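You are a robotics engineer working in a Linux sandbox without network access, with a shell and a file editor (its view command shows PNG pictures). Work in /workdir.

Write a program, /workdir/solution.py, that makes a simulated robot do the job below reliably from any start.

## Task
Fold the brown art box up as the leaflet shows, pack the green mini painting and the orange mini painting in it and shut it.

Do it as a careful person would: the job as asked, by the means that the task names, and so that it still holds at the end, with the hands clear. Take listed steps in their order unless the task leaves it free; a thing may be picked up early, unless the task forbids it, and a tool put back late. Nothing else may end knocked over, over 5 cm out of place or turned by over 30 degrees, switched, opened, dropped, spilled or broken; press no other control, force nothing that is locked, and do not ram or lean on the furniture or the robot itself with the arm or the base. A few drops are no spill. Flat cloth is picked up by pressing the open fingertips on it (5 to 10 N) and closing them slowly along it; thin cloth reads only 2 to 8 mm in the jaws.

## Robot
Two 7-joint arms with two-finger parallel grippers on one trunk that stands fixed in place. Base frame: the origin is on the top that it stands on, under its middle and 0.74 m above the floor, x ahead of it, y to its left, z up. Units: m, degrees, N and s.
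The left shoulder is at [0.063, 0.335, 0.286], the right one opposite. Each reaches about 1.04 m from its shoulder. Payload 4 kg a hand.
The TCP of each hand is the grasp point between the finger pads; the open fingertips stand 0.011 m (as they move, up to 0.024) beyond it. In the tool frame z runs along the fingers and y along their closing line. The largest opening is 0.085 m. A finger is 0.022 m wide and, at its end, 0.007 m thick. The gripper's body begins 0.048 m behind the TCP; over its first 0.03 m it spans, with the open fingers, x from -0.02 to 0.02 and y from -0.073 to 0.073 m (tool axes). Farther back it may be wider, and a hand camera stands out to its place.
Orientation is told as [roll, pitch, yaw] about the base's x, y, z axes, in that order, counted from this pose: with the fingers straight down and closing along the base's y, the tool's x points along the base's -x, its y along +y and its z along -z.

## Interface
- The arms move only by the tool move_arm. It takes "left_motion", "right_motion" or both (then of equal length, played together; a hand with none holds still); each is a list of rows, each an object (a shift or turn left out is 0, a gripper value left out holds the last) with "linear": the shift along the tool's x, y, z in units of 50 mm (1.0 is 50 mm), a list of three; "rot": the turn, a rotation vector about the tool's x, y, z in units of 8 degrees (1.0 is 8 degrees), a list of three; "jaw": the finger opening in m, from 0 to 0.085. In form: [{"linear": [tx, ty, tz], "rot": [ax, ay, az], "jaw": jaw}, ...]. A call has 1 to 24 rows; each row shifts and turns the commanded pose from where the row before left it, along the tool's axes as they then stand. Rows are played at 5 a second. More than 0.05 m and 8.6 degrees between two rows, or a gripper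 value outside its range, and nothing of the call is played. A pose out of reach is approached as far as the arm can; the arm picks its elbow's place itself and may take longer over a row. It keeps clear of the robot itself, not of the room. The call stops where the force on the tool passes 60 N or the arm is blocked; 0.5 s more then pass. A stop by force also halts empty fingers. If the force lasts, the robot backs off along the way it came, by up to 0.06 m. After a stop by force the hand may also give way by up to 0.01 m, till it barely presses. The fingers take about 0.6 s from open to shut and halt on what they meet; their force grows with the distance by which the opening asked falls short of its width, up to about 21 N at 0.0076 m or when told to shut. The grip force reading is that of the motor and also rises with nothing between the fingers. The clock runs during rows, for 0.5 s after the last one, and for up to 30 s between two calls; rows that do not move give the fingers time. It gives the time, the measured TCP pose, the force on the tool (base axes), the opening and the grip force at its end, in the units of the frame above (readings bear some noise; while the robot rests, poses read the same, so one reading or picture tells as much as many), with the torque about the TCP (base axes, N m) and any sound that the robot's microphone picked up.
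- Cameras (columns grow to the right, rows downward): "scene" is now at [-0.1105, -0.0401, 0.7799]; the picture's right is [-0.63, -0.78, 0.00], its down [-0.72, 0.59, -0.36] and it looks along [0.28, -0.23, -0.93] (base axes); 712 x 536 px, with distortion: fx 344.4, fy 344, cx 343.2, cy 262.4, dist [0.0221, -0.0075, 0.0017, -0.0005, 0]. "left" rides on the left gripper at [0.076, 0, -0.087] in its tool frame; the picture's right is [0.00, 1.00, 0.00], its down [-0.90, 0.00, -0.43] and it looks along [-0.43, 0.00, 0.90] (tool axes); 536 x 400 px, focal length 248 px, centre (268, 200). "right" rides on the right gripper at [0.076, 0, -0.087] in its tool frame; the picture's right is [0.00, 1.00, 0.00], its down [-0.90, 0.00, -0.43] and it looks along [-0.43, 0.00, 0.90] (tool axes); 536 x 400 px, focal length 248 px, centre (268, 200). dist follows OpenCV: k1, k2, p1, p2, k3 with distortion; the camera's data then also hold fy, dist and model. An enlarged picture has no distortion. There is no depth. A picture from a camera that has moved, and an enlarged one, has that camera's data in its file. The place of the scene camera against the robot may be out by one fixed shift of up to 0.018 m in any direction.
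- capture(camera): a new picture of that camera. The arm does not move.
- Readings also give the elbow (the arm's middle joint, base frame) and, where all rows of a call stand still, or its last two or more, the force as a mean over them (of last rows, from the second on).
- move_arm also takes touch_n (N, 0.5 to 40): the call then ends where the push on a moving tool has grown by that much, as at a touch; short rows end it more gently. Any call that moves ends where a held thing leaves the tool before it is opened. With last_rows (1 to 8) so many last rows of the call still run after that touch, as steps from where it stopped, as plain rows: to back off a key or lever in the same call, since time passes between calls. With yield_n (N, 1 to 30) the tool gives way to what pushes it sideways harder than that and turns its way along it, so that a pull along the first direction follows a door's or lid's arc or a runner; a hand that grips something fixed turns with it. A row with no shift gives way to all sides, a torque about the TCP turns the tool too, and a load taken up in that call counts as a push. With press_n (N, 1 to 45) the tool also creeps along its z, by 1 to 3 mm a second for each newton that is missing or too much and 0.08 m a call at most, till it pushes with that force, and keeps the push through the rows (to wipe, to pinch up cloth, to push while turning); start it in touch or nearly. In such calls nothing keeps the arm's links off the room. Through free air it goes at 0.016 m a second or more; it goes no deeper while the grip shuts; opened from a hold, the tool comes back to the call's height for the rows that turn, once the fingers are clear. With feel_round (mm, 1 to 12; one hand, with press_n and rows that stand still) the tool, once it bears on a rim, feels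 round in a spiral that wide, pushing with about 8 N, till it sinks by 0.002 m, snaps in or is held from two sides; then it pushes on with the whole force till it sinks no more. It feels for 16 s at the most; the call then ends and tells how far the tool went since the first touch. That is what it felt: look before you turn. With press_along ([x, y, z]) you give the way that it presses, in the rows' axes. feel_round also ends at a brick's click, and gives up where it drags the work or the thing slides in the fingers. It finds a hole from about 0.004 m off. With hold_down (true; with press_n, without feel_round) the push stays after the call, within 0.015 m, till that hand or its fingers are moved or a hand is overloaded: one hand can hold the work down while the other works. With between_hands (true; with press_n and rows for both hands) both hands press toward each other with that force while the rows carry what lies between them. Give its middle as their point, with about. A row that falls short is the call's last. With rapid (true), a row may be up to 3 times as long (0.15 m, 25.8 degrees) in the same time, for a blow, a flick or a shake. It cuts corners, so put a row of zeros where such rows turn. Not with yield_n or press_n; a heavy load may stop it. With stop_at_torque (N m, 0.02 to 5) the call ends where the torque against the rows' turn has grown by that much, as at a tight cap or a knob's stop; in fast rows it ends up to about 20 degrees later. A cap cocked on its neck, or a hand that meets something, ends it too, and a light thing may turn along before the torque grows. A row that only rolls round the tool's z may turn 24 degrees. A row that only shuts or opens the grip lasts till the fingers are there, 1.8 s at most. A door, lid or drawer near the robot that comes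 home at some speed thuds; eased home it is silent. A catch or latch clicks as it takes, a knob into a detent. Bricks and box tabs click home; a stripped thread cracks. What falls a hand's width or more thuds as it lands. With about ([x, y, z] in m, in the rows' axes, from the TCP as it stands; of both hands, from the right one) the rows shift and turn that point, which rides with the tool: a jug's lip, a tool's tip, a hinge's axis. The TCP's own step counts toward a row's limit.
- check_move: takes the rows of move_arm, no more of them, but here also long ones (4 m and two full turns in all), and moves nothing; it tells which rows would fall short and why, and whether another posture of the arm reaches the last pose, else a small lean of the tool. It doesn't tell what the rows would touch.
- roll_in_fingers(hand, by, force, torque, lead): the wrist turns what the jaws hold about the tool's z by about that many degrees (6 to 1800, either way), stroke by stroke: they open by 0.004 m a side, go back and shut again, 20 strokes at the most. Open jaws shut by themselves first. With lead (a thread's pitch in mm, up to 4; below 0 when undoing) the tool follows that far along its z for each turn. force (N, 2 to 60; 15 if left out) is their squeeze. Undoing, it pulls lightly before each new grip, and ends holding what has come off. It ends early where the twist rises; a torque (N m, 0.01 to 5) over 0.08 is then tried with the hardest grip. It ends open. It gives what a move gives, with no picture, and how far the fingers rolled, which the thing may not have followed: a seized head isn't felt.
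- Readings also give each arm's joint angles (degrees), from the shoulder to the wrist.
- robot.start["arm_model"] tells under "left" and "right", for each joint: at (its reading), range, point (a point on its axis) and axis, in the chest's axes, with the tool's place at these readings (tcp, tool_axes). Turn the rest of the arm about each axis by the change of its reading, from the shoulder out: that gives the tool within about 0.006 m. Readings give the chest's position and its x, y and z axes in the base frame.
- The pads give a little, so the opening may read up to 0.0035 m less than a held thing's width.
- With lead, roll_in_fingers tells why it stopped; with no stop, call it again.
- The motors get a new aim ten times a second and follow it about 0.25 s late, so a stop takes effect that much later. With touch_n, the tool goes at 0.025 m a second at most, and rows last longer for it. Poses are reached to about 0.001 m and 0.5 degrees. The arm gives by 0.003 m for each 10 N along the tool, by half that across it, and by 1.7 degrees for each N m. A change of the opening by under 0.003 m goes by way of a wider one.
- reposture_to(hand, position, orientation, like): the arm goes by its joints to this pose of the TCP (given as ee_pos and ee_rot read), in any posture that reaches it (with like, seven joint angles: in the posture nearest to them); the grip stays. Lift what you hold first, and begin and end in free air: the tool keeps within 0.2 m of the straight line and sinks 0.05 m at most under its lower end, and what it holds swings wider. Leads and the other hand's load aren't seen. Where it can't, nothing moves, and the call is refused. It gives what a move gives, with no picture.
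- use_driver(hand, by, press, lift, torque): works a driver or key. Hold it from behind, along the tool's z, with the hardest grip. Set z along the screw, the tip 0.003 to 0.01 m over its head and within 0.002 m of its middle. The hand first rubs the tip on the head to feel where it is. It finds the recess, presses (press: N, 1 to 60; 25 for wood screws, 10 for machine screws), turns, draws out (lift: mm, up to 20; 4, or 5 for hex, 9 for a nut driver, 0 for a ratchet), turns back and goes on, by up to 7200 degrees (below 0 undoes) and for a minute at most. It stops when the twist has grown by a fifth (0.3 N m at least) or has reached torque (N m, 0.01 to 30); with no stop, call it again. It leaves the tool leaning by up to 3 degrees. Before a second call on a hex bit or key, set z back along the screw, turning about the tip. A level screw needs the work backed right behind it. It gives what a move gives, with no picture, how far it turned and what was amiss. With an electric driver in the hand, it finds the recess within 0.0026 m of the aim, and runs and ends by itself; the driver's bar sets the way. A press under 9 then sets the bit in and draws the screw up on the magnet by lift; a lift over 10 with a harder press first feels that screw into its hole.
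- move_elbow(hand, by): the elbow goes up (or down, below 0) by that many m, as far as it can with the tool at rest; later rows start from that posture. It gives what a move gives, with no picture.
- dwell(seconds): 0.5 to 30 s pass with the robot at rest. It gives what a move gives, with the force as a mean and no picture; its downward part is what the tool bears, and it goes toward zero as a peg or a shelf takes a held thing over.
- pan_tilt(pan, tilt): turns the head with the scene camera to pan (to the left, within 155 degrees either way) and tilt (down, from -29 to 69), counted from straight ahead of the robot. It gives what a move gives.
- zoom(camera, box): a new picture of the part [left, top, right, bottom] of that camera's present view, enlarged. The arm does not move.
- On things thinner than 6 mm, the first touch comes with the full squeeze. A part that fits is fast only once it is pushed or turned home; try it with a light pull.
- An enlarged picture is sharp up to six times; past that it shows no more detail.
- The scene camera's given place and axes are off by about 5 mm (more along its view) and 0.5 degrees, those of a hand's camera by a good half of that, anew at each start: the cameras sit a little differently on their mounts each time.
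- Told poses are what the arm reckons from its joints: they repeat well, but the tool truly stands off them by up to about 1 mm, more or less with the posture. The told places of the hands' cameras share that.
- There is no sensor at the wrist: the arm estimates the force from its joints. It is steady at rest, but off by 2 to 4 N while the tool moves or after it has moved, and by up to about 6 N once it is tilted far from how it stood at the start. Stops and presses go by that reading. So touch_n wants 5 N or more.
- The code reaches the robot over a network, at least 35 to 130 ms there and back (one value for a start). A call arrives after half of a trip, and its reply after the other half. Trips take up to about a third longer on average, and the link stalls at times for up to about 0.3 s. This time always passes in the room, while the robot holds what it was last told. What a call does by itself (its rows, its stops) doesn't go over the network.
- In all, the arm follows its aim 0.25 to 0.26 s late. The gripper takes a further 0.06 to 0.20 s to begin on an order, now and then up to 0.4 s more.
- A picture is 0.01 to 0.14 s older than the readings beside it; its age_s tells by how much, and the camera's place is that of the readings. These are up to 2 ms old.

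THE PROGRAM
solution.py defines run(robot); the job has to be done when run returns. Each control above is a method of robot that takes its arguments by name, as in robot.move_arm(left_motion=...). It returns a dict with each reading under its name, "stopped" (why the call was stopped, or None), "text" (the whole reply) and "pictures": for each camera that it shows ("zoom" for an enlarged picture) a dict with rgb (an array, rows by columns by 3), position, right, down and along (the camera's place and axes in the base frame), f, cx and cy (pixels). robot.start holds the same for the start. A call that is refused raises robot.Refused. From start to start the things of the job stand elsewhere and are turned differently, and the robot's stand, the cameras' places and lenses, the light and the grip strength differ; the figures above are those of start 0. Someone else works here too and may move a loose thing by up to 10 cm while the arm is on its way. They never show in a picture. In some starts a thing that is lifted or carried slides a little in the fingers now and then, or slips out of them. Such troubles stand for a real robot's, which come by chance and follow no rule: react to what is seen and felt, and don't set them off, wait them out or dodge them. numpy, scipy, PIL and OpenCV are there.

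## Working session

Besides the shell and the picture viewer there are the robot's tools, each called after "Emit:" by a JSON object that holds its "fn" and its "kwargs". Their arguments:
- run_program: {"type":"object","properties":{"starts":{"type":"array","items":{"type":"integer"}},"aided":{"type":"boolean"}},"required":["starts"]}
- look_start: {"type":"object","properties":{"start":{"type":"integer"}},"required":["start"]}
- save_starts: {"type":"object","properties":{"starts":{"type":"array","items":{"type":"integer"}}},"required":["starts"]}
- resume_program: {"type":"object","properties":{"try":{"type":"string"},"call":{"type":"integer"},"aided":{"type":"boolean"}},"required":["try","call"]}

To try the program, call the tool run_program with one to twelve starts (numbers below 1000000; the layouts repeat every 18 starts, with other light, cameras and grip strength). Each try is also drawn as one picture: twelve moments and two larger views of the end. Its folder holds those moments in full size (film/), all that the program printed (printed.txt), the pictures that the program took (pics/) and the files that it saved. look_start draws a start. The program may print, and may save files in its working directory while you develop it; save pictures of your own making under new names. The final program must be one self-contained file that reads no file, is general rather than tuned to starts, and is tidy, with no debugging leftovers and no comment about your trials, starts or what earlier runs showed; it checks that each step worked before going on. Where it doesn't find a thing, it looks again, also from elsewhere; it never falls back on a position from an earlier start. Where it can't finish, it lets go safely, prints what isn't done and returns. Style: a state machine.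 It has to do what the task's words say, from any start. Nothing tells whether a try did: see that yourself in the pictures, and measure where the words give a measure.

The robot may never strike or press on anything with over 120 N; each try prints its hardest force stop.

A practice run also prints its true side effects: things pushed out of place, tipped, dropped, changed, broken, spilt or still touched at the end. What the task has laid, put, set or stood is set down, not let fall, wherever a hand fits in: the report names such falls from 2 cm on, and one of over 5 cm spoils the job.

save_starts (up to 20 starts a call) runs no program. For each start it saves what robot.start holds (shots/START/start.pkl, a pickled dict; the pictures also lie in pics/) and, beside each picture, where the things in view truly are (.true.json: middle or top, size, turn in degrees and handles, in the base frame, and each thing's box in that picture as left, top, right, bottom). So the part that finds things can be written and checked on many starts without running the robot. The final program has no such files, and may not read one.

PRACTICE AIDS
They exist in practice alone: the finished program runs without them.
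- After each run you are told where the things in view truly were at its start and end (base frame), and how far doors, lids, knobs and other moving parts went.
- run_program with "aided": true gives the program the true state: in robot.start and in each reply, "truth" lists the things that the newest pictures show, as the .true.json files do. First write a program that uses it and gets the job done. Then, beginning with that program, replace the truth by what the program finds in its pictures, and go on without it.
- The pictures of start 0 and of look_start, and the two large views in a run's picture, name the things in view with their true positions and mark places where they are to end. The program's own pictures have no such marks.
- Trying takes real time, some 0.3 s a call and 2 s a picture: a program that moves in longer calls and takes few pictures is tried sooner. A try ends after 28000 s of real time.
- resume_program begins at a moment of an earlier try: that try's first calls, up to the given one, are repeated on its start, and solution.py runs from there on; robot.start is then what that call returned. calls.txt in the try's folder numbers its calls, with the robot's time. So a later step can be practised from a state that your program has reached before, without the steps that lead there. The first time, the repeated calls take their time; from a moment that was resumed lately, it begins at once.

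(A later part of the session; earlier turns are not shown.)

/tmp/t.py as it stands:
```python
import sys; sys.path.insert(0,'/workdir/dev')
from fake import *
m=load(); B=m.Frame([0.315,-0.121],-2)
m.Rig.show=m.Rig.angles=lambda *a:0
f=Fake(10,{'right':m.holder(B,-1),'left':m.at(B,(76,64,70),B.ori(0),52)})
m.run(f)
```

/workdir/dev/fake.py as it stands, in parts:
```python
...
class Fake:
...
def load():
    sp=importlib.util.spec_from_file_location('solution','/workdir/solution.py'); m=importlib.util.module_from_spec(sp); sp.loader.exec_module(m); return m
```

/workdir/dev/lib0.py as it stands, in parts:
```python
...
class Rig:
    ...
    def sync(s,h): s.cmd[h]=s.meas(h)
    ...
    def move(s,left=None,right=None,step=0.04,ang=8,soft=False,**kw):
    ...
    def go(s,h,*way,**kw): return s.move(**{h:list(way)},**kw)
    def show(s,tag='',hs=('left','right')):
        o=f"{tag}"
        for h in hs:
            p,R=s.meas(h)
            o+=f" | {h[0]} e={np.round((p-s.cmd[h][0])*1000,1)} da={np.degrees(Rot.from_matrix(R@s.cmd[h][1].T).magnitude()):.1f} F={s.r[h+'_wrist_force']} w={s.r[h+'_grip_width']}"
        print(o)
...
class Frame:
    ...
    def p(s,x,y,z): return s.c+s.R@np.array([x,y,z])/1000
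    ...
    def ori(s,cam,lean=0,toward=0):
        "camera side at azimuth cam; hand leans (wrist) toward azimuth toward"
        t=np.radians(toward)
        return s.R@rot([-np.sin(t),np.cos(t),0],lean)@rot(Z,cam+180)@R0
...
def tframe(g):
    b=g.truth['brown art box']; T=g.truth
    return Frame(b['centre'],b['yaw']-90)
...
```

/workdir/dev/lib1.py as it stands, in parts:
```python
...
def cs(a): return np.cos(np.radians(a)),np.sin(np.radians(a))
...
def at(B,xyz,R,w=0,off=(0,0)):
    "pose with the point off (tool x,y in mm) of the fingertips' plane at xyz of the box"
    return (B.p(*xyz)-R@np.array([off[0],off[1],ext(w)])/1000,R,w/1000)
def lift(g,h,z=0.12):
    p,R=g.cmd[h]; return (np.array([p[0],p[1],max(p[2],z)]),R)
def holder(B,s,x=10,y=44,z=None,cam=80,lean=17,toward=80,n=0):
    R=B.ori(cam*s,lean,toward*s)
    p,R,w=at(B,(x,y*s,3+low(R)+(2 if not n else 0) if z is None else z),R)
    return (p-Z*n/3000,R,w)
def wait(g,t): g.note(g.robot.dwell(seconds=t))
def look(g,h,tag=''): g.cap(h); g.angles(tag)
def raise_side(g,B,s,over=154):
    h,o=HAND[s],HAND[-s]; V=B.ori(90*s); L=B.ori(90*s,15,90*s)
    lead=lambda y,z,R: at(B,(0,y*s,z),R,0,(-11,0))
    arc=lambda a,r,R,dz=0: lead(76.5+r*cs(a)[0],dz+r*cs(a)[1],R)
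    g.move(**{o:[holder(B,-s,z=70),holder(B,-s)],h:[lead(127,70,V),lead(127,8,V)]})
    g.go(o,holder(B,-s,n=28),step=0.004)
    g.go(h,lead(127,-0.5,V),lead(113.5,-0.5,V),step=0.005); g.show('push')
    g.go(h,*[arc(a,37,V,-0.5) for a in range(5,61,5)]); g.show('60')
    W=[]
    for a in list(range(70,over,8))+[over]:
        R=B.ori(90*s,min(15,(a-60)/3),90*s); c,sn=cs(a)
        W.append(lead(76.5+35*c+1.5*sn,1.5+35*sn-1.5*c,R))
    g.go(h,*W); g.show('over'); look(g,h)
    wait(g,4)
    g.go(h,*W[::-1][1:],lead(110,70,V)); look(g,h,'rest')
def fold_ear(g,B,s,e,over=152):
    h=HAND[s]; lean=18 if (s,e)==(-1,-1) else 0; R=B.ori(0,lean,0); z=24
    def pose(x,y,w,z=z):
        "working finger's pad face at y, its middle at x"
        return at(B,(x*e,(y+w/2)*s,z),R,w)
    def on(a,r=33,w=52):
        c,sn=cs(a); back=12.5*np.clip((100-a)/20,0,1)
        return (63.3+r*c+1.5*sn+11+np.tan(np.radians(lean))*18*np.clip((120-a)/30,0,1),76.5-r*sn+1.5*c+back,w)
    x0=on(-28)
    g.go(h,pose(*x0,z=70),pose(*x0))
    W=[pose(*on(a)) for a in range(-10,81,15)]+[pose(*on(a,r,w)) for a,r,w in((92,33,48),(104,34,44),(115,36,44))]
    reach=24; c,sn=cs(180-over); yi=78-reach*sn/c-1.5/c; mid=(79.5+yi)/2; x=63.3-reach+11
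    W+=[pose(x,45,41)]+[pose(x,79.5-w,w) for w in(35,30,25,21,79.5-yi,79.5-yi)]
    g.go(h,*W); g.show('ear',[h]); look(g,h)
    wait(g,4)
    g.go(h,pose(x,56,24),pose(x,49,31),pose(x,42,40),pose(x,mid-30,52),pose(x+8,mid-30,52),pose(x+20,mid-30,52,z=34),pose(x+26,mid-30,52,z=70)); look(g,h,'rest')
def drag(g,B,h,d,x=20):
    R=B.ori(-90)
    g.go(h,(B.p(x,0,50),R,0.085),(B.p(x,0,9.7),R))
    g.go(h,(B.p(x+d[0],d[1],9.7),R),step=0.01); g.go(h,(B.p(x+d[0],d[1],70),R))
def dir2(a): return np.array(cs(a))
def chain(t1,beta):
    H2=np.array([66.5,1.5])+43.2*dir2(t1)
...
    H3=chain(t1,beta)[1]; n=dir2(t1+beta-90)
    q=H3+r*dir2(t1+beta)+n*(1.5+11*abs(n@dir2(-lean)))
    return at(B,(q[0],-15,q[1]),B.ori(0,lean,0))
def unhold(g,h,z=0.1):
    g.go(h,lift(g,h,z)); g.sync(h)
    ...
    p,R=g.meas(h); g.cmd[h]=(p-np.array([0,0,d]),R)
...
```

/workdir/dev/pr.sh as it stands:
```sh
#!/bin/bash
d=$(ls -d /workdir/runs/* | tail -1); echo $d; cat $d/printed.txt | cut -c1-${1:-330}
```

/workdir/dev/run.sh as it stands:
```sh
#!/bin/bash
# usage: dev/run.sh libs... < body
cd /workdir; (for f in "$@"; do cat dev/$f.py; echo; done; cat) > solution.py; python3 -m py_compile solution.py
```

```bash
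cd /workdir; python3 - <<'E'
s=open('dev/lib1.py').read()
s=s.replace("x=-36,y=34,z=z,cam=90,lean=20,toward=118,n=n","x=-18,y=38,z=z,cam=90,lean=22,toward=125,n=n")
s=s.replace("return H2,H2+6.7*dir2(t1+beta/2)","return H2,H2+6.7*dir2(t1+min(90,0.8*beta))")
s=s.replace("def curl_pose(B,t1,beta,lean,r=24):","def curl_pose(B,t1,beta,lean,r=32):")
s=s.replace("(q[0],-10,q[1])","(q[0],-15,q[1])")
open('dev/lib1.py','w').write(s)
E
dev/run.sh lib0 lib1 <<'E'
def run(robot):
    g=Rig(robot); B=Frame([0.315,-0.121],-2)
    unhold(g,'right')
    R=B.ori(0,35,0)
    g.move(right=[at(B,(120,-40,90),B.ori(0,20,0)),at(B,(180,-15,40),R),at(B,(180,-15,-20),R)],left=[at(B,(0,60,80),B.ori(45)),back_holder(B,z=70),back_holder(B)])
    g.go('left',back_holder(B,n=32),step=0.004)
    g.go('right',curl_pose(B,-16,0,35,26),step=0.015)
    S=[(0,0,35,26),(15,5,35,26),(30,10,35,26),(45,12,35,26),(60,12,33,26),(75,12,30,26),(88,15,25,26),(90,35,22,26),(90,55,20,27),(90,75,18,29),(90,95,18,32),(90,110,18,35),(90,125,18,37),(90,135,18,38)]
    for a,b in((0,7),(7,10),(10,11),(11,12),(12,13),(13,14)):
        g.go('right',*[curl_pose(B,*s) for s in S[a:b]],step=0.008); g.show(S[b-1]); look(g,'right')
    wait(g,3)
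    g.go('right',*[curl_pose(B,*s) for s in S[::-1][1:6]],at(B,(80,0,120),B.ori(0,20,0)),step=0.012); look(g,'right')
E
python3 /tmp/t.py | cut -c1-150
```

```text
  1 t   1 unhold:165 n2 gap 31 arms 66 z 39 | l e0 j4 90..90 j6 49..49 j7 -45..-44 | r e0 j4 134..136 j6 23..30 j7 -60..-51
  2 t   5 run:174 n16 gap 27 arms 53 z -26 | l e0 j4 92..125 j6 -5..49 j7 -127..-53 | r e0 j4 56..130 j6 34..89 j7 -57..-14
  3 t   6 run:175 n4 gap 175 arms 240 z -26 | l e0 j4 125..125 j6 -7..-5 j7 -126..-125 | r e0 j4 56..56 j6 89..89 j7 -14..-14
  4 t   7 run:176 n3 gap 137 arms 208 z -31 | l e0 j4 125..125 j6 -7..-7 j7 -128..-127 | r e0 j4 60..68 j6 81..86 j7 -13..-13
  5 t  12 run:179 n21 gap 57 arms 134 z -25 | l e0 j4 125..125 j6 -7..-7 j7 -134..-129 | r e0 j4 67..93 j6 69..86 j7 -17..-13
  6 t  14 run:179 n7 gap 24 arms 84 z -7 | l e0 j4 125..125 j6 -7..-7 j7 -135..-134 | r e0 j4 95..108 j6 53..67 j7 -19..-17
  7 t  14 run:179 n2 gap 17 arms 78 z -7 | l e0 j4 125..125 j6 -7..-7 j7 -136..-136 | r e0 j4 108..109 j6 52..52 j7 -19..-19
  8 t  15 run:179 n2 gap 13 arms 72 z -7 | l e0 j4 125..125 j6 -7..-7 j7 -137..-137 | r e0 j4 109..110 j6 50..51 j7 -19..-18
  9 t  16 run:179 n2 gap 9 arms 70 z -7 | l e0 j4 125..125 j6 -7..-7 j7 -138..-137 | r e0 j4 110..110 j6 48..49 j7 -18..-18 <<<<
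 10 t  17 run:179 n1 gap 9 arms 70 z -7 | l e0 j4 125..125 j6 -7..-7 j7 -138..-138 | r e0 j4 110..110 j6 48..48 j7 -18..-18 <<<<
 11 t  23 run:181 n12 gap 9 arms 70 z -7 | l e0 j4 125..125 j6 -7..-7 j7 -140..-138 | r e0 j4 93..110 j6 48..70 j7 -20..-18 <<<<
```

Emit:
{"fn": "resume_program", "kwargs": {"try": "020_start10", "call": 63, "aided": true}}

```text
start 10: the program crashed; ended at 153 s after 15 calls; force stops 1, the hardest at 66 N; side effects: art box is still touched; art box inner is still touched; picture: runs/022_start10/film.png
truly, at the start (base frame, m): brown art box middle [0.206, -0.118, 0.002], turned 89.0 degrees; green mini painting middle [0.229, -0.307, 0.008], turned 177.0 degrees; brown art box inside top [0.204, -0.118, 0.003], turned 89.0 degrees; orange mini painting middle [0.141, 0.145, 0.008], turned 171.0 degrees; brown art box right front ear middle [0.298, -0.022, 0.002], turned to -0.0 degrees (shut 90.0, open 0.0); brown art box inner wall middle [0.344, -0.121, 0.002], turned to 0.0 degrees (shut 90.0, open 0.0); brown art box wall top middle [0.319, -0.12, 0.002], turned to -0.0 degrees (shut 90.0, open 0.0); brown art box front wall middle [0.294, -0.12, 0.002], turned to -0.0 degrees (shut 90.0, open 0.0); brown art box right side middle [0.208, -0.02, 0.002], turned to 0.0 degrees (shut 90.0, open 0.0); brown art box left front ear middle [0.295, -0.218, 0.002], turned to -0.0 degrees (shut 90.0, open 0.0); brown art box left side middle [0.204, -0.216, 0.002], turned to 0.0 degrees (shut 90.0, open 0.0); brown art box right back ear middle [0.12, -0.019, 0.002], turned to 0.0 degrees (shut 90.0, open 0.0); brown art box back wall middle [0.118, -0.116, 0.002], turned to -0.0 degrees (shut 90.0, open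 0.0); brown art box left back ear middle [0.117, -0.214, 0.002], turned to 0.0 degrees (shut 90.0, open 0.0); brown art box right lid wing middle [0.034, -0.027, 0.002], turned to 0.0 degrees (shut 90.0, open 0.0); brown art box lid middle [0.035, -0.115, 0.002], turned to -0.0 degrees (shut 90.0, open 0.0)
truly, at the end (base frame, m): brown art box middle [0.313, -0.122, 0.002], turned 87.0 degrees; green mini painting middle [0.229, -0.307, 0.008], turned 177.0 degrees; brown art box inside top [0.312, -0.122, 0.003], turned 87.0 degrees; orange mini painting middle [0.141, 0.145, 0.008], turned 171.0 degrees; brown art box inner wall middle [0.351, -0.124, 0.051], turned to 9.9 degrees (shut 90.0, open 0.0); brown art box wall top middle [0.375, -0.125, 0.046], turned to 67.9 degrees (shut 90.0, open 0.0); brown art box right side middle [0.318, -0.043, 0.023], turned to 83.2 degrees (shut 90.0, open 0.0); brown art box right back ear middle [0.249, -0.063, 0.026], turned to 79.7 degrees (shut 90.0, open 0.0); brown art box front wall middle [0.379, -0.125, 0.023], turned to 92.1 degrees (shut 90.0, open 0.0); brown art box left front ear middle [0.365, -0.178, 0.026], turned to 109.1 degrees (shut 90.0, open 0.0); brown art box right front ear middle [0.371, -0.071, 0.026], turned to 108.5 degrees (shut 90.0, open 0.0); brown art box back wall middle [0.225, -0.117, 0.002], turned to 0.0 degrees (shut 90.0, open 0.0); brown art box left side middle [0.309, -0.201, 0.023], turned to 83.1 degrees (shut 90.0, open 0.0); brown art box left back ear middle [0.248, -0.173, 0.026], turned to 90.6 degrees (shut 90.0, open 0.0); brown art box lid middle [0.142, -0.113, 0.002], turned to -0.0 degrees (shut 90.0, open 0.0); brown art box right lid wing middle [0.144, -0.025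, 0.002], turned to 0.0 degrees (shut 90.0, open 0.0)
truly, parts that move: brown art box right front ear turns from 90 (shut) to 0 (open) degrees: -0 at the start, -0 to 124.8 on the way, 108.5 at the end; brown art box inner wall turns from 90 (shut) to 0 (open) degrees: 0 at the start, 0 to 14.3 on the way, 9.9 at the end; brown art box wall top turns from 90 (shut) to 0 (open) degrees: -0 at the start, -0 to 67.9 on the way, 67.9 at the end; brown art box front wall turns from 90 (shut) to 0 (open) degrees: -0 at the start, -0 to 94.1 on the way, 92.1 at the end; brown art box right side turns from 90 (shut) to 0 (open) degrees: 0 at the start, 0 to 83.2 on the way, 83.2 at the end; brown art box left front ear turns from 90 (shut) to 0 (open) degrees: -0 at the start, -0 to 117.5 on the way, 109.1 at the end; brown art box left side turns from 90 (shut) to 0 (open) degrees: 0 at the start, 0 to 83.1 on the way, 83.1 at the end; brown art box right back ear turns from 90 (shut) to 0 (open) degrees: 0 at the start, 0 to 89.9 on the way, 79.7 at the end
(88, 15, 25, 26) | l e=[-0.6 -0.6  8.9] da=0.4 F=[-5.4, 3.1, 19.2] w=0.0 | r e=[ 0.2  0.1 -1. ] da=0.4 F=[2.0, -0.5, 0.3] w=0.0
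 ANG fw=89.4 iw=5.4 lbe=90.6 lfe=93.2 ls=79.9 rbe=80.5 rfe=89.5 rs=82.0 wt=6.3 ([0.314, -0.122, 0.002], 87.0, 0)
(90, 75, 18, 29) | l e=[-0.6 -0.6  8.9] da=0.4 F=[-5.2, 3.1, 18.7] w=0.0 | r e=[0.3 0.2 0.1] da=0.3 F=[4.0, -0.9, 2.6] w=0.0
 ANG fw=93.8 iw=12.3 lbe=90.6 lfe=114.2 ls=79.6 rbe=79.9 rfe=122.3 rs=81.2 wt=54.9 ([0.314, -0.122, 0.002], 87.0, 0)
(90, 95, 18, 32) | l e=[-0.6 -0.6  8.9] da=0.4 F=[-5.3, 3.2, 18.8] w=0.0 | r e=[ 4.  -0.1  5. ] da=0.9 F=[8.7, -1.4, 12.5] w=0.0
 ANG fw=94.1 iw=11.2 lbe=90.6 lfe=115.7 ls=80.5 rbe=79.8 rfe=124.8 rs=81.1 wt=62.7 ([0.314, -0.122, 0.001], 87.0, 0)
(90, 110, 18, 35) | l e=[-0.6 -0.6  8.8] da=0.4 F=[-5.2, 3.1, 18.6] w=0.0 | r e=[ 7.  -0.1 12.6] da=1.5 F=[10.7, -3.7, 29.4] w=0.0
 ANG fw=94.0 iw=12.6 lbe=90.6 lfe=116.6 ls=81.1 rbe=79.8 rfe=123.7 rs=81.1 wt=64.0 ([0.314, -0.122, 0.001], 87.0, 0)
(90, 125, 18, 37) | l e=[-0.6 -0.6  8.8] da=0.4 F=[-5.2, 3.1, 18.3] w=0.0 | r e=[ 7.4  0.1 20.2] da=1.7 F=[7.3, -5.9, 50.7] w=0.0
 ANG fw=93.6 iw=14.3 lbe=90.6 lfe=117.5 ls=82.1 rbe=79.7 rfe=121.7 rs=81.4 wt=65.7 ([0.314, -0.122, 0.001], 87.0, 0)
  >>> stops so far 1, the hardest at 66 N
  >>> stopped in row 1 (right hand) the force on the tool passed its limit at 66 N (the readings are from after the stop); the commanded pose is now the measured one
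STOPPED stopped in row 1 (right hand): the force on the tool passed its limit at 66 N (the readings are from after the stop); the commanded pose is now the measured one
Traceback (most recent call last):
  File "solution.py", line 179, in run
    g.go('right',*[curl_pose(B,*s) for s in S[a:b]],step=0.008); g.show(S[b-1]); look(g,'right')
    ~~~~^^^^^^^^^^^^^^^^^^^^^^^^^^^^^^^^^^^^^^^^^^^^^^^^^^^^^^^
  File "solution.py", line 62, in go
    def go(s,h,*way,**kw): return s.move(**{h:list(way)},**kw)
                                  ~~~~~~^^^^^^^^^^^^^^^^^^^^^^
  File "solution.py", line 58, in move
    if 'touch_n' not in kw and not soft: raise RuntimeError('stopped')
                                         ^^^^^^^^^^^^^^^^^^^^^^^^^^^^^
RuntimeError: stopped
```

```bash
cd /workdir; sed -n 13,34p runs/019_start10/calls.txt | tr '\n' ';'; dev/run.sh lib0 lib1 <<'E'
def run(robot):
    g=Rig(robot); B=Frame([0.315,-0.121],-1); s=1; h='left'
    R=B.ori(90,15,90)
    def pose(a,r=38,d=0):
        c,sn=cs(a); return at(B,(0,76.5+r*c+(1.5-d)*sn,1.5+r*sn-(1.5-d)*c),R,0,(-11,0))
    g.sync('left')
    g.go(h,pose(150,36)); 
    for d in(3,6,9,12,15):
        g.go(h,pose(150,37,d),step=0.003); wait(g,4); g.show(d,[h]); look(g,h)
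    g.go(h,*[pose(a,36) for a in(140,120,100,80,60)]); look(g,h,'rest')
E
```

```text
13 29.6 s move_arm;14 30.9 s move_arm;15 33.3 s move_arm;16 34.3 s move_arm;17 34.3 s capture;18 36.0 s move_arm;19 37.2 s move_arm;20 38.8 s move_arm;21 41.8 s move_arm;22 44.9 s move_arm;23 45.0 s capture;24 49.6 s dwell;25 52.8 s move_arm;26 52.8 s capture;27 53.9 s move_arm;28 55.5 s move_arm;29 56.6 s move_arm;30 58.2 s move_arm;31 61.2 s move_arm;32 64.2 s move_arm;33 64.2 s capture;34 68.9 s dwell;
```

```bash
cd /workdir; sed -i "s/^    g.sync('left')$/    g.cmd[h]=pose(154,35)[:2]/" solution.py; tail -9 solution.py
```

```text
    g=Rig(robot); B=Frame([0.315,-0.121],-1); s=1; h='left'
    R=B.ori(90,15,90)
    def pose(a,r=38,d=0):
        c,sn=cs(a); return at(B,(0,76.5+r*c+(1.5-d)*sn,1.5+r*sn-(1.5-d)*c),R,0,(-11,0))
    g.cmd[h]=pose(154,35)[:2]
    g.go(h,pose(150,36)); 
    for d in(3,6,9,12,15):
        g.go(h,pose(150,37,d),step=0.003); wait(g,4); g.show(d,[h]); look(g,h)
    g.go(h,*[pose(a,36) for a in(140,120,100,80,60)]); look(g,h,'rest')
```

Emit:
{"fn": "resume_program", "kwargs": {"try": "019_start10", "call": 22, "aided": true}}

```text
start 10: the program ran to its end; ended at 75 s after 18 calls; force stops 0; side effects: art box is still touched; picture: runs/023_start10/film.png
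truly, at the start (base frame, m): brown art box middle [0.206, -0.118, 0.002], turned 89.0 degrees; green mini painting middle [0.229, -0.307, 0.008], turned 177.0 degrees; brown art box inside top [0.204, -0.118, 0.003], turned 89.0 degrees; orange mini painting middle [0.141, 0.145, 0.008], turned 171.0 degrees; brown art box right front ear middle [0.298, -0.022, 0.002], turned to -0.0 degrees (shut 90.0, open 0.0); brown art box inner wall middle [0.344, -0.121, 0.002], turned to 0.0 degrees (shut 90.0, open 0.0); brown art box wall top middle [0.319, -0.12, 0.002], turned to -0.0 degrees (shut 90.0, open 0.0); brown art box front wall middle [0.294, -0.12, 0.002], turned to -0.0 degrees (shut 90.0, open 0.0); brown art box right side middle [0.208, -0.02, 0.002], turned to 0.0 degrees (shut 90.0, open 0.0); brown art box left front ear middle [0.295, -0.218, 0.002], turned to -0.0 degrees (shut 90.0, open 0.0); brown art box left side middle [0.204, -0.216, 0.002], turned to 0.0 degrees (shut 90.0, open 0.0); brown art box right back ear middle [0.12, -0.019, 0.002], turned to 0.0 degrees (shut 90.0, open 0.0); brown art box back wall middle [0.118, -0.116, 0.002], turned to -0.0 degrees (shut 90.0, open 0.0); brown art box left back ear middle [0.117, -0.214, 0.002], turned to 0.0 degrees (shut 90.0, open 0.0); brown art box right lid wing middle [0.034, -0.027, 0.002], turned to 0.0 degrees (shut 90.0, open 0.0); brown art box lid middle [0.035, -0.115, 0.002], turned to -0.0 degrees (shut 90.0, open 0.0)
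truly, at the end (base frame, m): brown art box middle [0.315, -0.123, 0.002], turned 89.0 degrees; green mini painting middle [0.229, -0.307, 0.008], turned 177.0 degrees; brown art box inside top [0.314, -0.123, 0.003], turned 89.0 degrees; orange mini painting middle [0.141, 0.145, 0.008], turned 171.0 degrees; brown art box right side middle [0.317, -0.049, 0.023], turned to 96.1 degrees (shut 90.0, open 0.0); brown art box left side middle [0.314, -0.221, 0.002], turned to 0.4 degrees (shut 90.0, open 0.0); brown art box right back ear middle [0.236, -0.03, 0.025], turned to -44.6 degrees (shut 90.0, open 0.0); brown art box right front ear middle [0.399, -0.031, 0.025], turned to -44.6 degrees (shut 90.0, open 0.0); brown art box front wall middle [0.404, -0.124, 0.002], turned to 0.0 degrees (shut 90.0, open 0.0); brown art box left front ear middle [0.404, -0.222, 0.002], turned to 0.1 degrees (shut 90.0, open 0.0); brown art box left back ear middle [0.226, -0.219, 0.002], turned to 0.3 degrees (shut 90.0, open 0.0); brown art box back wall middle [0.227, -0.121, 0.002], turned to 0.1 degrees (shut 90.0, open 0.0); brown art box wall top middle [0.428, -0.125, 0.002], turned to 0.3 degrees (shut 90.0, open 0.0); brown art box inner wall middle [0.453, -0.125, 0.002], turned to 0.0 degrees (shut 90.0, open 0.0); brown art box right lid wing middle [0.143, -0.032, 0.002], turned to 0.0 degrees (shut 90.0, open 0.0); brown art box lid middle [0.144, -0.12, 0.002], turned to -0.1 degrees (shut 90.0, open 0.0)
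truly, parts that move: brown art box right front ear turns from 90 (shut) to 0 (open) degrees: -0 at the start, -78.6 to 0.1 on the way, -44.6 at the end; brown art box inner wall turns from 90 (shut) to 0 (open) degrees: 0 at the start, 0 to 0.1 on the way, 0 at the end; brown art box wall top turns from 90 (shut) to 0 (open) degrees: -0 at the start, -0 to 0.3 on the way, 0.3 at the end; brown art box front wall turns from 90 (shut) to 0 (open) degrees: -0 at the start, -0 to 0.1 on the way, 0 at the end; brown art box right side turns from 90 (shut) to 0 (open) degrees: 0 at the start, 0 to 160.6 on the way, 96.1 at the end; brown art box left front ear turns from 90 (shut) to 0 (open) degrees: -0 at the start, -0 to 0.1 on the way, 0.1 at the end; brown art box left side turns from 90 (shut) to 0 (open) degrees: 0 at the start, 0 to 0.4 on the way, 0.4 at the end; brown art box right back ear turns from 90 (shut) to 0 (open) degrees: 0 at the start, -78.5 to 0.3 on the way, -44.6 at the end
3 | l e=[-0.8  3.3  2.7] da=0.2 F=[-1.4, 8.3, 8.1] w=0.0
 ANG rbe=-28.4 rfe=-28.4 rs=146.8 ([0.315, -0.122, 0.001], 89.0, 0)
6 | l e=[-0.7  2.5  2.2] da=0.2 F=[-1.1, 6.9, 6.6] w=0.0
 ANG rbe=-53.6 rfe=-53.6 rs=153.1 ([0.315, -0.122, 0.001], 89.0, 0)
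9 | l e=[-0.6  2.4  2.2] da=0.2 F=[-1.6, 7.7, 8.0] w=0.0
 ANG rbe=-69.6 rfe=-69.6 rs=157.9 ([0.315, -0.123, 0.001], 89.0, 0)
12 | l e=[-0.7  3.1  3.8] da=0.2 F=[-2.3, 10.8, 11.7] w=0.0
 ANG rbe=-75.6 rfe=-75.7 rs=159.7 ([0.315, -0.123, 0.001], 89.0, 0)
15 | l e=[-0.6  4.2  5.6] da=0.1 F=[-3.3, 13.8, 16.1] w=0.0
 ANG rbe=-78.5 rfe=-78.6 rs=160.6 ([0.315, -0.123, 0.001], 89.0, 0)
rest ANG rbe=-44.6 rfe=-44.6 rs=96.1 ([0.315, -0.123, 0.002], 89.0, 0)
```

```bash
cd /workdir; python3 - <<'E'
s=open('dev/lib1.py').read()
a=s.index("    W=[]\n    for a in list(range(70,over,8))"); b=s.index("def fold_ear")
s=s[:a]+'''    def on(a,r=35,d=0):
        c,sn=cs(a); return lead(76.5+r*c+(1.5-d)*sn,1.5+r*sn-(1.5-d)*c,B.ori(90*s,min(15,(a-60)/3),90*s))
    W=[on(a) for a in range(70,143,8)]
    g.go(h,*W,on(150,36),on(150,37,2.5),on(150,37,over)); wait(g,5); g.show('over'); look(g,h)
    g.go(h,*W[::-1],lead(110,70,V)); look(g,h,'rest')
'''+s[b:]
s=s.replace("over=154","over=5").replace("x0=on(-28)","x0=on(-52)").replace("range(-10,81,15)","range(-40,81,15)")
a=s.index("    g.go(h,pose(x,56,24)"); b=s.index("def drag")
s=s[:a]+'''    g.go(h,pose(x,yi,79.5-yi,z=50),pose(x,yi,79.5-yi,z=70),step=0.012); look(g,h,'rest')
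'''+s[b:]
s=s.replace("def back_holder(B,n=0,z=None): return holder(B,1,x=-18,y=38,z=z,cam=90,lean=22,toward=125,n=n)","def back_holder(B,n=0,z=None): return holder(B,1,x=-36,y=0,z=z,cam=90,lean=22,toward=180,n=n)")
s+='''
CURL=[(0,0,35,26),(15,5,35,26),(30,10,35,26),(45,12,35,26),(60,12,33,26),(75,12,30,26),(88,15,25,26),(89,35,22,26),(89,55,20,27),(89,75,18,29),(89,95,18,32),(89,110,18,35),(89,125,18,37),(89,135,18,38)]
'''
open('dev/lib1.py','w').write(s)
E
dev/run.sh lib0 lib1 <<'E'
def run(robot):
    g=Rig(robot); B=Frame([0.315,-0.121],-1)
    raise_side(g,B,1)
    g.go('right',lift(g,'right',0.09))
    raise_side(g,B,-1)
    if g.truth: B=tframe(g)
    fold_ear(g,B,-1,1); fold_ear(g,B,-1,-1)
    g.go('left',lift(g,'left',0.1),([0.32,0.03,0.1],g.cmd['left'][1]))
    g.go('right',holder(B,-1,z=70),holder(B,-1)); g.go('right',holder(B,-1,n=24),step=0.004)
    fold_ear(g,B,1,-1); fold_ear(g,B,1,1)
    unhold(g,'right')
    R=B.ori(0,35,0)
    g.move(right=[at(B,(120,-40,90),B.ori(0,20,0)),at(B,(180,-15,40),R),at(B,(180,-15,-20),R)],left=[at(B,(0,60,80),B.ori(45)),back_holder(B,z=70),back_holder(B)])
    g.go('left',back_holder(B,n=32),step=0.004)
    g.go('right',curl_pose(B,-16,0,35,26),step=0.015)
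    S=CURL
    for a,b in((0,7),(7,10),(10,11),(11,12),(12,13),(13,14)):
        g.go('right',*[curl_pose(B,*s) for s in S[a:b]],step=0.008); g.show(S[b-1],['right']); look(g,'right')
    wait(g,3)
    g.go('right',*[curl_pose(B,*s) for s in S[::-1][1:6]],at(B,(80,0,120),B.ori(0,20,0)),step=0.012); look(g,'right')
E
cat > /tmp/t.py <<'E'
import sys; sys.path.insert(0,'/workdir/dev')
from fake import *
m=load(); B=m.Frame([0.315,-0.121],-2)
m.Rig.show=m.Rig.angles=lambda *a:0
f=Fake(10,{'right':(B.p(30,0,70),B.ori(-90),0.085),'left':(np.array([0.33,0.1,0.15]),B.ori(90),0)},quiet=True)
m.run(f)
E
python3 /tmp/t.py | cut -c1-150
```

```text
 30 t  97 run:182 n16 gap 31 arms 58 z -26 | l e0 j4 96..105 j6 29..47 j7 -191..-56 | r e0 j4 55..129 j6 35..89 j7 -54..-13 <<<<
 31 t  98 run:183 n4 gap 196 arms 223 z -26 | l e0 j4 104..105 j6 30..30 j7 -200..-196 | r e0 j4 55..55 j6 89..89 j7 -13..-13 <<<<
 32 t  99 run:184 n3 gap 157 arms 220 z -31 | l e0 j4 104..104 j6 30..31 j7 -202..-202 | r e0 j4 59..67 j6 81..87 j7 -13..-13 <<<<
 33 t 104 run:187 n21 gap 68 arms 153 z -25 | l e0 j4 104..104 j6 31..31 j7 -203..-203 | r e0 j4 66..93 j6 69..86 j7 -16..-13 <<<<
 34 t 106 run:187 n7 gap 33 arms 96 z -7 | l e0 j4 104..104 j6 31..31 j7 -203..-203 | r e0 j4 95..107 j6 54..67 j7 -18..-17 <<<<
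 35 t 107 run:187 n2 gap 28 arms 88 z -7 | l e0 j4 104..104 j6 31..31 j7 -203..-203 | r e0 j4 108..108 j6 52..53 j7 -18..-18 <<<<
 36 t 108 run:187 n2 gap 27 arms 82 z -7 | l e0 j4 104..104 j6 31..31 j7 -203..-203 | r e0 j4 109..109 j6 50..51 j7 -18..-18 <<<<
 37 t 109 run:187 n2 gap 27 arms 79 z -7 | l e0 j4 104..104 j6 31..31 j7 -203..-203 | r e0 j4 110..110 j6 49..50 j7 -18..-18 <<<<
 38 t 109 run:187 n1 gap 31 arms 79 z -7 | l e0 j4 104..104 j6 31..31 j7 -203..-203 | r e0 j4 110..110 j6 48..48 j7 -17..-17 <<<<
 39 t 115 run:189 n12 gap 28 arms 79 z -7 | l e0 j4 104..104 j6 31..31 j7 -203..-203 | r e0 j4 92..110 j6 49..71 j7 -20..-18 <<<<
```

Emit:
{"fn": "resume_program", "kwargs": {"try": "019_start10", "call": 17, "aided": true}}

```text
start 10: the program ran to its end; ended at 160 s after 65 calls; force stops 0; side effects: art box is still touched; picture: runs/024_start10/film.png
truly, at the start (base frame, m): brown art box middle [0.206, -0.118, 0.002], turned 89.0 degrees; green mini painting middle [0.229, -0.307, 0.008], turned 177.0 degrees; brown art box inside top [0.204, -0.118, 0.003], turned 89.0 degrees; orange mini painting middle [0.141, 0.145, 0.008], turned 171.0 degrees; brown art box right front ear middle [0.298, -0.022, 0.002], turned to -0.0 degrees (shut 90.0, open 0.0); brown art box inner wall middle [0.344, -0.121, 0.002], turned to 0.0 degrees (shut 90.0, open 0.0); brown art box wall top middle [0.319, -0.12, 0.002], turned to -0.0 degrees (shut 90.0, open 0.0); brown art box front wall middle [0.294, -0.12, 0.002], turned to -0.0 degrees (shut 90.0, open 0.0); brown art box right side middle [0.208, -0.02, 0.002], turned to 0.0 degrees (shut 90.0, open 0.0); brown art box left front ear middle [0.295, -0.218, 0.002],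 turned to -0.0 degrees (shut 90.0, open 0.0); brown art box left side middle [0.204, -0.216, 0.002], turned to 0.0 degrees (shut 90.0, open 0.0); brown art box right back ear middle [0.12, -0.019, 0.002], turned to 0.0 degrees (shut 90.0, open 0.0); brown art box back wall middle [0.118, -0.116, 0.002], turned to -0.0 degrees (shut 90.0, open 0.0); brown art box left back ear middle [0.117, -0.214, 0.002], turned to 0.0 degrees (shut 90.0, open 0.0); brown art box right lid wing middle [0.034, -0.027, 0.002], turned to 0.0 degrees (shut 90.0, open 0.0); brown art box lid middle [0.035, -0.115, 0.002], turned to -0.0 degrees (shut 90.0, open 0.0)
truly, at the end (base frame, m): brown art box middle [0.314, -0.123, 0.002], turned 88.0 degrees; green mini painting middle [0.229, -0.307, 0.008], turned 177.0 degrees; brown art box inside top [0.312, -0.123, 0.003], turned 88.0 degrees; orange mini painting middle [0.141, 0.145, 0.008], turned 171.0 degrees; brown art box back wall middle [0.226, -0.119, 0.002], turned to 0.2 degrees (shut 90.0, open 0.0); brown art box right back ear middle [0.253, -0.067, 0.024], turned to 91.0 degrees (shut 90.0, open 0.0); brown art box left back ear middle [0.248, -0.173, 0.024], turned to 88.8 degrees (shut 90.0, open 0.0); brown art box inner wall middle [0.393, -0.126, 0.06], turned to 15.0 degrees (shut 90.0, open 0.0); brown art box left side middle [0.311, -0.2, 0.023], turned to 88.4 degrees (shut 90.0, open 0.0); brown art box right side middle [0.317, -0.045, 0.023], turned to 87.3 degrees (shut 90.0, open 0.0); brown art box wall top middle [0.406, -0.126, 0.039], turned to 55.9 degrees (shut 90.0, open 0.0); brown art box right front ear middle [0.38, -0.075, 0.024], turned to 88.6 degrees (shut 90.0, open 0.0); brown art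 box left front ear middle [0.377, -0.175, 0.024], turned to 85.9 degrees (shut 90.0, open 0.0); brown art box front wall middle [0.394, -0.126, 0.019], turned to 52.0 degrees (shut 90.0, open 0.0); brown art box lid middle [0.143, -0.115, 0.002], turned to -0.2 degrees (shut 90.0, open 0.0); brown art box right lid wing middle [0.144, -0.027, 0.002], turned to 0.0 degrees (shut 90.0, open 0.0)
truly, parts that move: brown art box right front ear turns from 90 (shut) to 0 (open) degrees: -0 at the start, -42.4 to 152.1 on the way, 88.6 at the end; brown art box inner wall turns from 90 (shut) to 0 (open) degrees: 0 at the start, 0 to 31.8 on the way, 15 at the end; brown art box wall top turns from 90 (shut) to 0 (open) degrees: -0 at the start, -0 to 98.5 on the way, 55.9 at the end; brown art box front wall turns from 90 (shut) to 0 (open) degrees: -0 at the start, -0 to 90.7 on the way, 52 at the end; brown art box right side turns from 90 (shut) to 0 (open) degrees: 0 at the start, 0 to 150.1 on the way, 87.3 at the end; brown art box left front ear turns from 90 (shut) to 0 (open) degrees: -0 at the start, -49.1 to 150.5 on the way, 85.9 at the end; brown art box left side turns from 90 (shut) to 0 (open) degrees: 0 at the start, 0 to 151.8 on the way, 88.4 at the end; brown art box right back ear turns from 90 (shut) to 0 (open) degrees: 0 at the start, -42.4 to 156.5 on the way, 91 at the end
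8, 9.0, 19.9] w=0.0 | r e=[ 0.5 -1.8  2.2] da=0.3 F=[-0.6, -7.2, 8.7] w=0.0
 ANG lbe=-49.0 lfe=-49.1 ls=151.8 rbe=-18.4 rfe=-18.4 rs=86.7 ([0.315, -0.12, 0.002], 88.0, 0)
rest ANG lbe=-23.2 lfe=-23.2 ls=87.8 rbe=-18.4 rfe=-18.4 rs=86.7 ([0.315, -0.12, 0.002], 88.0, 0)
ear | r e=[0.7 0.4 0.2] da=0.4 F=[0.0, 2.1, 1.1] w=0.0168
 ANG lbe=-23.2 lfe=150.4 ls=90.4 rbe=-18.4 rfe=-18.4 rs=86.7 ([0.315, -0.121, 0.002], 88.0, 0)
rest ANG lbe=-23.2 lfe=86.0 ls=88.2 rbe=-18.4 rfe=-18.4 rs=86.7 ([0.315, -0.121, 0.002], 88.0, 0)
ear | r e=[ 1.1 -0.   0.7] da=0.3 F=[-0.1, 0.9, 1.0] w=0.0168
 ANG lbe=155.7 lfe=85.9 ls=89.1 rbe=-18.4 rfe=-18.4 rs=86.7 ([0.314, -0.121, 0.002], 88.0, 0)
rest ANG lbe=89.0 lfe=85.9 ls=88.4 rbe=-18.4 rfe=-18.4 rs=86.6 ([0.315, -0.121, 0.002], 88.0, 0)
ear | l e=[ 0.2 -1.   0.6] da=0.1 F=[-1.9, 0.1, 0.5] w=0.0139
 ANG lbe=88.9 lfe=85.9 ls=88.4 rbe=156.4 rfe=-18.4 rs=88.9 ([0.314, -0.121, 0.002], 88.0, 0)
rest ANG lbe=88.9 lfe=85.9 ls=88.4 rbe=91.1 rfe=-18.4 rs=84.0 ([0.314, -0.121, 0.002], 88.0, 0)
ear | l e=[ 0.2 -0.6  1. ] da=0.3 F=[-1.0, 1.4, 1.1] w=0.0165
 ANG lbe=88.9 lfe=85.9 ls=88.4 rbe=91.1 rfe=152.0 rs=86.5 ([0.314, -0.121, 0.002], 88.0, 0)
rest ANG lbe=88.9 lfe=85.9 ls=88.3 rbe=91.1 rfe=88.6 rs=86.1 ([0.314, -0.121, 0.002], 88.0, 0)
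(88, 15, 25, 26) | r e=[-0.1  0.2  0.2] da=0.3 F=[1.7, -0.5, 1.5] w=0.0
 ANG fw=89.1 iw=5.4 lbe=88.9 lfe=89.5 ls=87.6 rbe=91.0 rfe=89.5 rs=86.1 wt=6.3 ([0.314, -0.122, 0.002], 88.0, 0)
(89, 75, 18, 29) | r e=[0.2 0.4 1.5] da=0.2 F=[3.1, -1.1, 2.6] w=0.0
 ANG fw=90.7 iw=12.5 lbe=88.9 lfe=90.2 ls=87.6 rbe=91.0 rfe=92.9 rs=86.1 wt=56.3 ([0.314, -0.122, 0.001], 88.0, 0)
(89, 95, 18, 32) | r e=[2.  0.4 2.8] da=0.2 F=[4.5, -1.1, 6.4] w=0.0
 ANG fw=90.7 iw=11.9 lbe=88.9 lfe=90.2 ls=88.2 rbe=91.0 rfe=94.0 rs=87.3 wt=72.6 ([0.314, -0.122, 0.001], 88.0, 0)
(89, 110, 18, 35) | r e=[1.1 0.4 2.4] da=0.2 F=[2.9, -1.4, 6.4] w=0.0
 ANG fw=90.6 iw=11.5 lbe=88.9 lfe=90.1 ls=89.3 rbe=91.0 rfe=93.8 rs=89.4 wt=91.2 ([0.314, -0.122, 0.001], 88.0, 0)
(89, 125, 18, 37) | r e=[0.1 1.  1.9] da=0.2 F=[0.8, -1.9, 7.8] w=0.0
 ANG fw=90.7 iw=21.1 lbe=88.9 lfe=90.1 ls=90.0 rbe=91.0 rfe=93.1 rs=90.5 wt=98.2 ([0.314, -0.122, 0.001], 88.0, 0)
(89, 135, 18, 38) | r e=[-0.9  0.9  1.7] da=0.3 F=[-0.7, -2.7, 6.7] w=0.0
 ANG fw=90.7 iw=31.4 lbe=88.9 lfe=90.1 ls=90.0 rbe=91.0 rfe=92.4 rs=90.5 wt=98.5 ([0.314, -0.122, 0.001], 88.0, 0)
 ANG fw=52.0 iw=15.0 lbe=88.8 lfe=85.9 ls=88.4 rbe=91.0 rfe=88.6 rs=87.3 wt=55.9 ([0.314, -0.123, 0.002], 88.0, 0)
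```

```bash
cd /workdir; dev/pr.sh 160 | head -30
```

```text
/workdir/runs/024_start10
push | l e=[0.9 5.2 0.6] da=0.7 F=[0.0, 9.7, 4.5] w=0.0 | r e=[-0.   0.5  8.6] da=0.3 F=[-1.3, -0.5, 25.8] w=0.0
60 | l e=[-0.3  5.   2.4] da=0.7 F=[-4.6, 11.3, 9.0] w=0.0 | r e=[-0.1 -0.5  8.4] da=0.3 F=[-1.4, -2.2, 25.6] w=0.0
over | l e=[-0.1  2.1  3.1] da=0.1 F=[-0.8, 7.2, 6.5] w=0.0 | r e=[-0.  -0.7  8.4] da=0.3 F=[-1.7, -2.0, 25.8] w=0.0
 ANG rbe=-42.4 rfe=-42.4 rs=150.1 ([0.315, -0.123, 0.001], 89.0, 0)
rest ANG rbe=-18.4 rfe=-18.4 rs=86.8 ([0.315, -0.123, 0.002], 89.0, 0)
push | l e=[0.8 0.8 8.8] da=0.3 F=[-3.6, 7.6, 19.2] w=0.0 | r e=[-2.  -5.5  0.5] da=0.7 F=[-0.4, -15.0, 3.7] w=0.0
60 | l e=[1.2 1.5 8.9] da=0.4 F=[-2.8, 8.8, 19.7] w=0.0 | r e=[-2.5 -5.8  3.8] da=0.6 F=[-3.1, -15.7, 14.6] w=0.0
over | l e=[1.3 1.3 8.9] da=0.4 F=[-2.8, 9.0, 19.9] w=0.0 | r e=[ 0.5 -1.8  2.2] da=0.3 F=[-0.6, -7.2, 8.7] w=0.0
 ANG lbe=-49.0 lfe=-49.1 ls=151.8 rbe=-18.4 rfe=-18.4 rs=86.7 ([0.315, -0.12, 0.002], 88.0, 0)
rest ANG lbe=-23.2 lfe=-23.2 ls=87.8 rbe=-18.4 rfe=-18.4 rs=86.7 ([0.315, -0.12, 0.002], 88.0, 0)
ear | r e=[0.7 0.4 0.2] da=0.4 F=[0.0, 2.1, 1.1] w=0.0168
 ANG lbe=-23.2 lfe=150.4 ls=90.4 rbe=-18.4 rfe=-18.4 rs=86.7 ([0.315, -0.121, 0.002], 88.0, 0)
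rest ANG lbe=-23.2 lfe=86.0 ls=88.2 rbe=-18.4 rfe=-18.4 rs=86.7 ([0.315, -0.121, 0.002], 88.0, 0)
ear | r e=[ 1.1 -0.   0.7] da=0.3 F=[-0.1, 0.9, 1.0] w=0.0168
 ANG lbe=155.7 lfe=85.9 ls=89.1 rbe=-18.4 rfe=-18.4 rs=86.7 ([0.314, -0.121, 0.002], 88.0, 0)
rest ANG lbe=89.0 lfe=85.9 ls=88.4 rbe=-18.4 rfe=-18.4 rs=86.6 ([0.315, -0.121, 0.002], 88.0, 0)
ear | l e=[ 0.2 -1.   0.6] da=0.1 F=[-1.9, 0.1, 0.5] w=0.0139
 ANG lbe=88.9 lfe=85.9 ls=88.4 rbe=156.4 rfe=-18.4 rs=88.9 ([0.314, -0.121, 0.002], 88.0, 0)
rest ANG lbe=88.9 lfe=85.9 ls=88.4 rbe=91.1 rfe=-18.4 rs=84.0 ([0.314, -0.121, 0.002], 88.0, 0)
ear | l e=[ 0.2 -0.6  1. ] da=0.3 F=[-1.0, 1.4, 1.1] w=0.0165
 ANG lbe=88.9 lfe=85.9 ls=88.4 rbe=91.1 rfe=152.0 rs=86.5 ([0.314, -0.121, 0.002], 88.0, 0)
rest ANG lbe=88.9 lfe=85.9 ls=88.3 rbe=91.1 rfe=88.6 rs=86.1 ([0.314, -0.121, 0.002], 88.0, 0)
(88, 15, 25, 26) | r e=[-0.1  0.2  0.2] da=0.3 F=[1.7, -0.5, 1.5] w=0.0
 ANG fw=89.1 iw=5.4 lbe=88.9 lfe=89.5 ls=87.6 rbe=91.0 rfe=89.5 rs=86.1 wt=6.3 ([0.314, -0.122, 0.002], 88.0, 0)
(89, 75, 18, 29) | r e=[0.2 0.4 1.5] da=0.2 F=[3.1, -1.1, 2.6] w=0.0
 ANG fw=90.7 iw=12.5 lbe=88.9 lfe=90.2 ls=87.6 rbe=91.0 rfe=92.9 rs=86.1 wt=56.3 ([0.314, -0.122, 0.001], 88.0, 0)
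(89, 95, 18, 32) | r e=[2.  0.4 2.8] da=0.2 F=[4.5, -1.1, 6.4] w=0.0
 ANG fw=90.7 iw=11.9 lbe=88.9 lfe=90.2 ls=88.2 rbe=91.0 rfe=94.0 rs=87.3 wt=72.6 ([0.314, -0.122, 0.001], 88.0, 0)
(89, 110, 18, 35) | r e=[1.1 0.4 2.4] da=0.2 F=[2.9, -1.4, 6.4] w=0.0
```

```bash
cd /workdir; tail -2 runs/024_start10/calls.txt; python3 - <<'E'
s=open('dev/lib1.py').read()
s=s.replace("return holder(B,1,x=-36,y=0,z=z,cam=90,lean=22,toward=180,n=n)","return holder(B,1,x=-32,y=0,z=z,cam=180,lean=20,toward=180,n=n)")
s+='''
def straddle(B,ox,oz,lean,w):
    "the outer finger's tip edge at ox, oz"
    R=B.ori(-90,lean,0)
    return at(B,(ox-w/2*cs(lean)[0],0,oz+w/2*cs(lean)[1]),R,w)
'''
open('dev/lib1.py','w').write(s)
E
dev/run.sh lib0 lib1 <<'E'
def run(robot):
    g=Rig(robot); B=Frame([0.314,-0.123],-2)
    unhold(g,'left')
    g.move(left=[at(B,(-30,60,90),B.ori(a)) for a in(0,-90,-170)]+[back_holder(B,z=70),back_holder(B)],right=[at(B,(150,0,110),B.ori(-90,20,0),85),straddle(B,135,45,45,85)])
    g.go('left',back_holder(B,n=32),step=0.004)
    g.go('right',straddle(B,105,18,45,85)); look(g,'right')
    g.go('right',straddle(B,68.3,22,48,85),step=0.01); g.show(); look(g,'right')
    for S in([(48,70),(48,58),(48,48)],[(42,44),(36,41)],[(28,37),(20,33)],[(14,29),(8,25)],[(3,21),(0,18)],[(0,14)],[(0,10)],[(0,4)]):
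        g.go('right',*[straddle(B,68.3,22,*s) for s in S],ang=4); g.show(S[-1],['right']); look(g,'right')
    g.go('right',straddle(B,76,22,0,30)); look(g,'right')
    g.go('right',straddle(B,76,80,0,30)); look(g,'right')
E
cat > /tmp/t.py <<'E'
import sys; sys.path.insert(0,'/workdir/dev')
from fake import *
m=load(); B=m.Frame([0.315,-0.121],-2)
m.Rig.show=m.Rig.angles=lambda *a:0
f=Fake(10,{'right':m.at(B,(80,0,120),B.ori(0,20,0)),'left':m.at(B,(-36,0,10),B.ori(80,22,180))})
f.q['left'][6]=-2.9
m.run(f)
E
python3 /tmp/t.py | cut -c1-150
```

```text
81 159.8 s move_arm
82 159.9 s capture
  1 t   1 unhold:163 n2 gap 76 arms 139 z 41 | l e0 j4 103..104 j6 35..40 j7 -184..-181 | r e0 j4 93..93 j6 70..70 j7 -21..-21 <<<<
  2 t   6 run:178 n24 gap 38 arms 106 z 40 | l e0 j4 101..107 j6 35..46 j7 -172..37 | r e0 j4 67..92 j6 71..96 j7 -106..-27 <<<<
  3 t  10 run:178 n14 gap 57 arms 106 z 5 | l e0 j4 101..104 j6 31..46 j7 46..102 | r e0 j4 67..67 j6 96..96 j7 -105..-105
  4 t  11 run:179 n4 gap 89 arms 203 z -8 | l e0 j4 104..104 j6 30..31 j7 74..76 | r e0 j4 67..67 j6 96..96 j7 -105..-105
  5 t  12 run:180 n2 gap 63 arms 172 z -8 | l e0 j4 104..104 j6 30..30 j7 74..74 | r e0 j4 71..74 j6 89..92 j7 -105..-104
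  6 t  13 run:181 n4 gap 30 arms 142 z -8 | l e0 j4 104..104 j6 30..30 j7 73..73 | r e0 j4 76..80 j6 88..88 j7 -104..-103
  7 t  14 run:183 n3 gap 45 arms 150 z -8 | l e0 j4 104..104 j6 30..30 j7 73..73 | r e0 j4 75..78 j6 88..90 j7 -103..-103
  8 t  15 run:183 n4 gap 54 arms 137 z -8 | l e0 j4 104..104 j6 30..30 j7 73..73 | r e0 j4 78..87 j6 75..86 j7 -104..-104
  9 t  17 run:183 n4 gap 35 arms 100 z -8 | l e0 j4 104..104 j6 30..30 j7 73..73 | r e0 j4 91..102 j6 54..70 j7 -107..-105
 10 t  18 run:183 n4 gap 21 arms 71 z -8 | l e0 j4 104..104 j6 30..30 j7 73..73 | r e0 j4 105..113 j6 38..50 j7 -113..-109
 11 t  19 run:183 n3 gap 13 arms 52 z -8 | l e0 j4 104..104 j6 30..30 j7 73..73 | r e0 j4 115..120 j6 27..34 j7 -119..-115
 12 t  20 run:183 n1 gap 16 arms 54 z -8 | l e0 j4 104..104 j6 30..30 j7 73..73 | r e0 j4 119..119 j6 27..27 j7 -120..-120
 13 t  21 run:183 n1 gap 18 arms 56 z -8 | l e0 j4 104..104 j6 30..30 j7 73..73 | r e0 j4 119..119 j6 27..27 j7 -121..-121
 14 t  21 run:183 n1 gap 22 arms 59 z -8 | l e0 j4 104..104 j6 30..30 j7 73..73 | r e0 j4 119..119 j6 27..27 j7 -121..-121
 15 t  22 run:184 n1 gap 14 arms 54 z -8 | l e0 j4 104..104 j6 30..30 j7 73..73 | r e0 j4 120..120 j6 27..27 j7 -122..-122
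 16 t  23 run:185 n2 gap 17 arms 62 z -8 | l e0 j4 104..104 j6 30..30 j7 73..73 | r e0 j4 117..118 j6 32..37 j7 -123..-122
```

```bash
cd /workdir; sed -i 's/cam=180,lean=20,toward=180/cam=180,lean=24,toward=180/' dev/lib1.py solution.py
```

```text
(no output)
```

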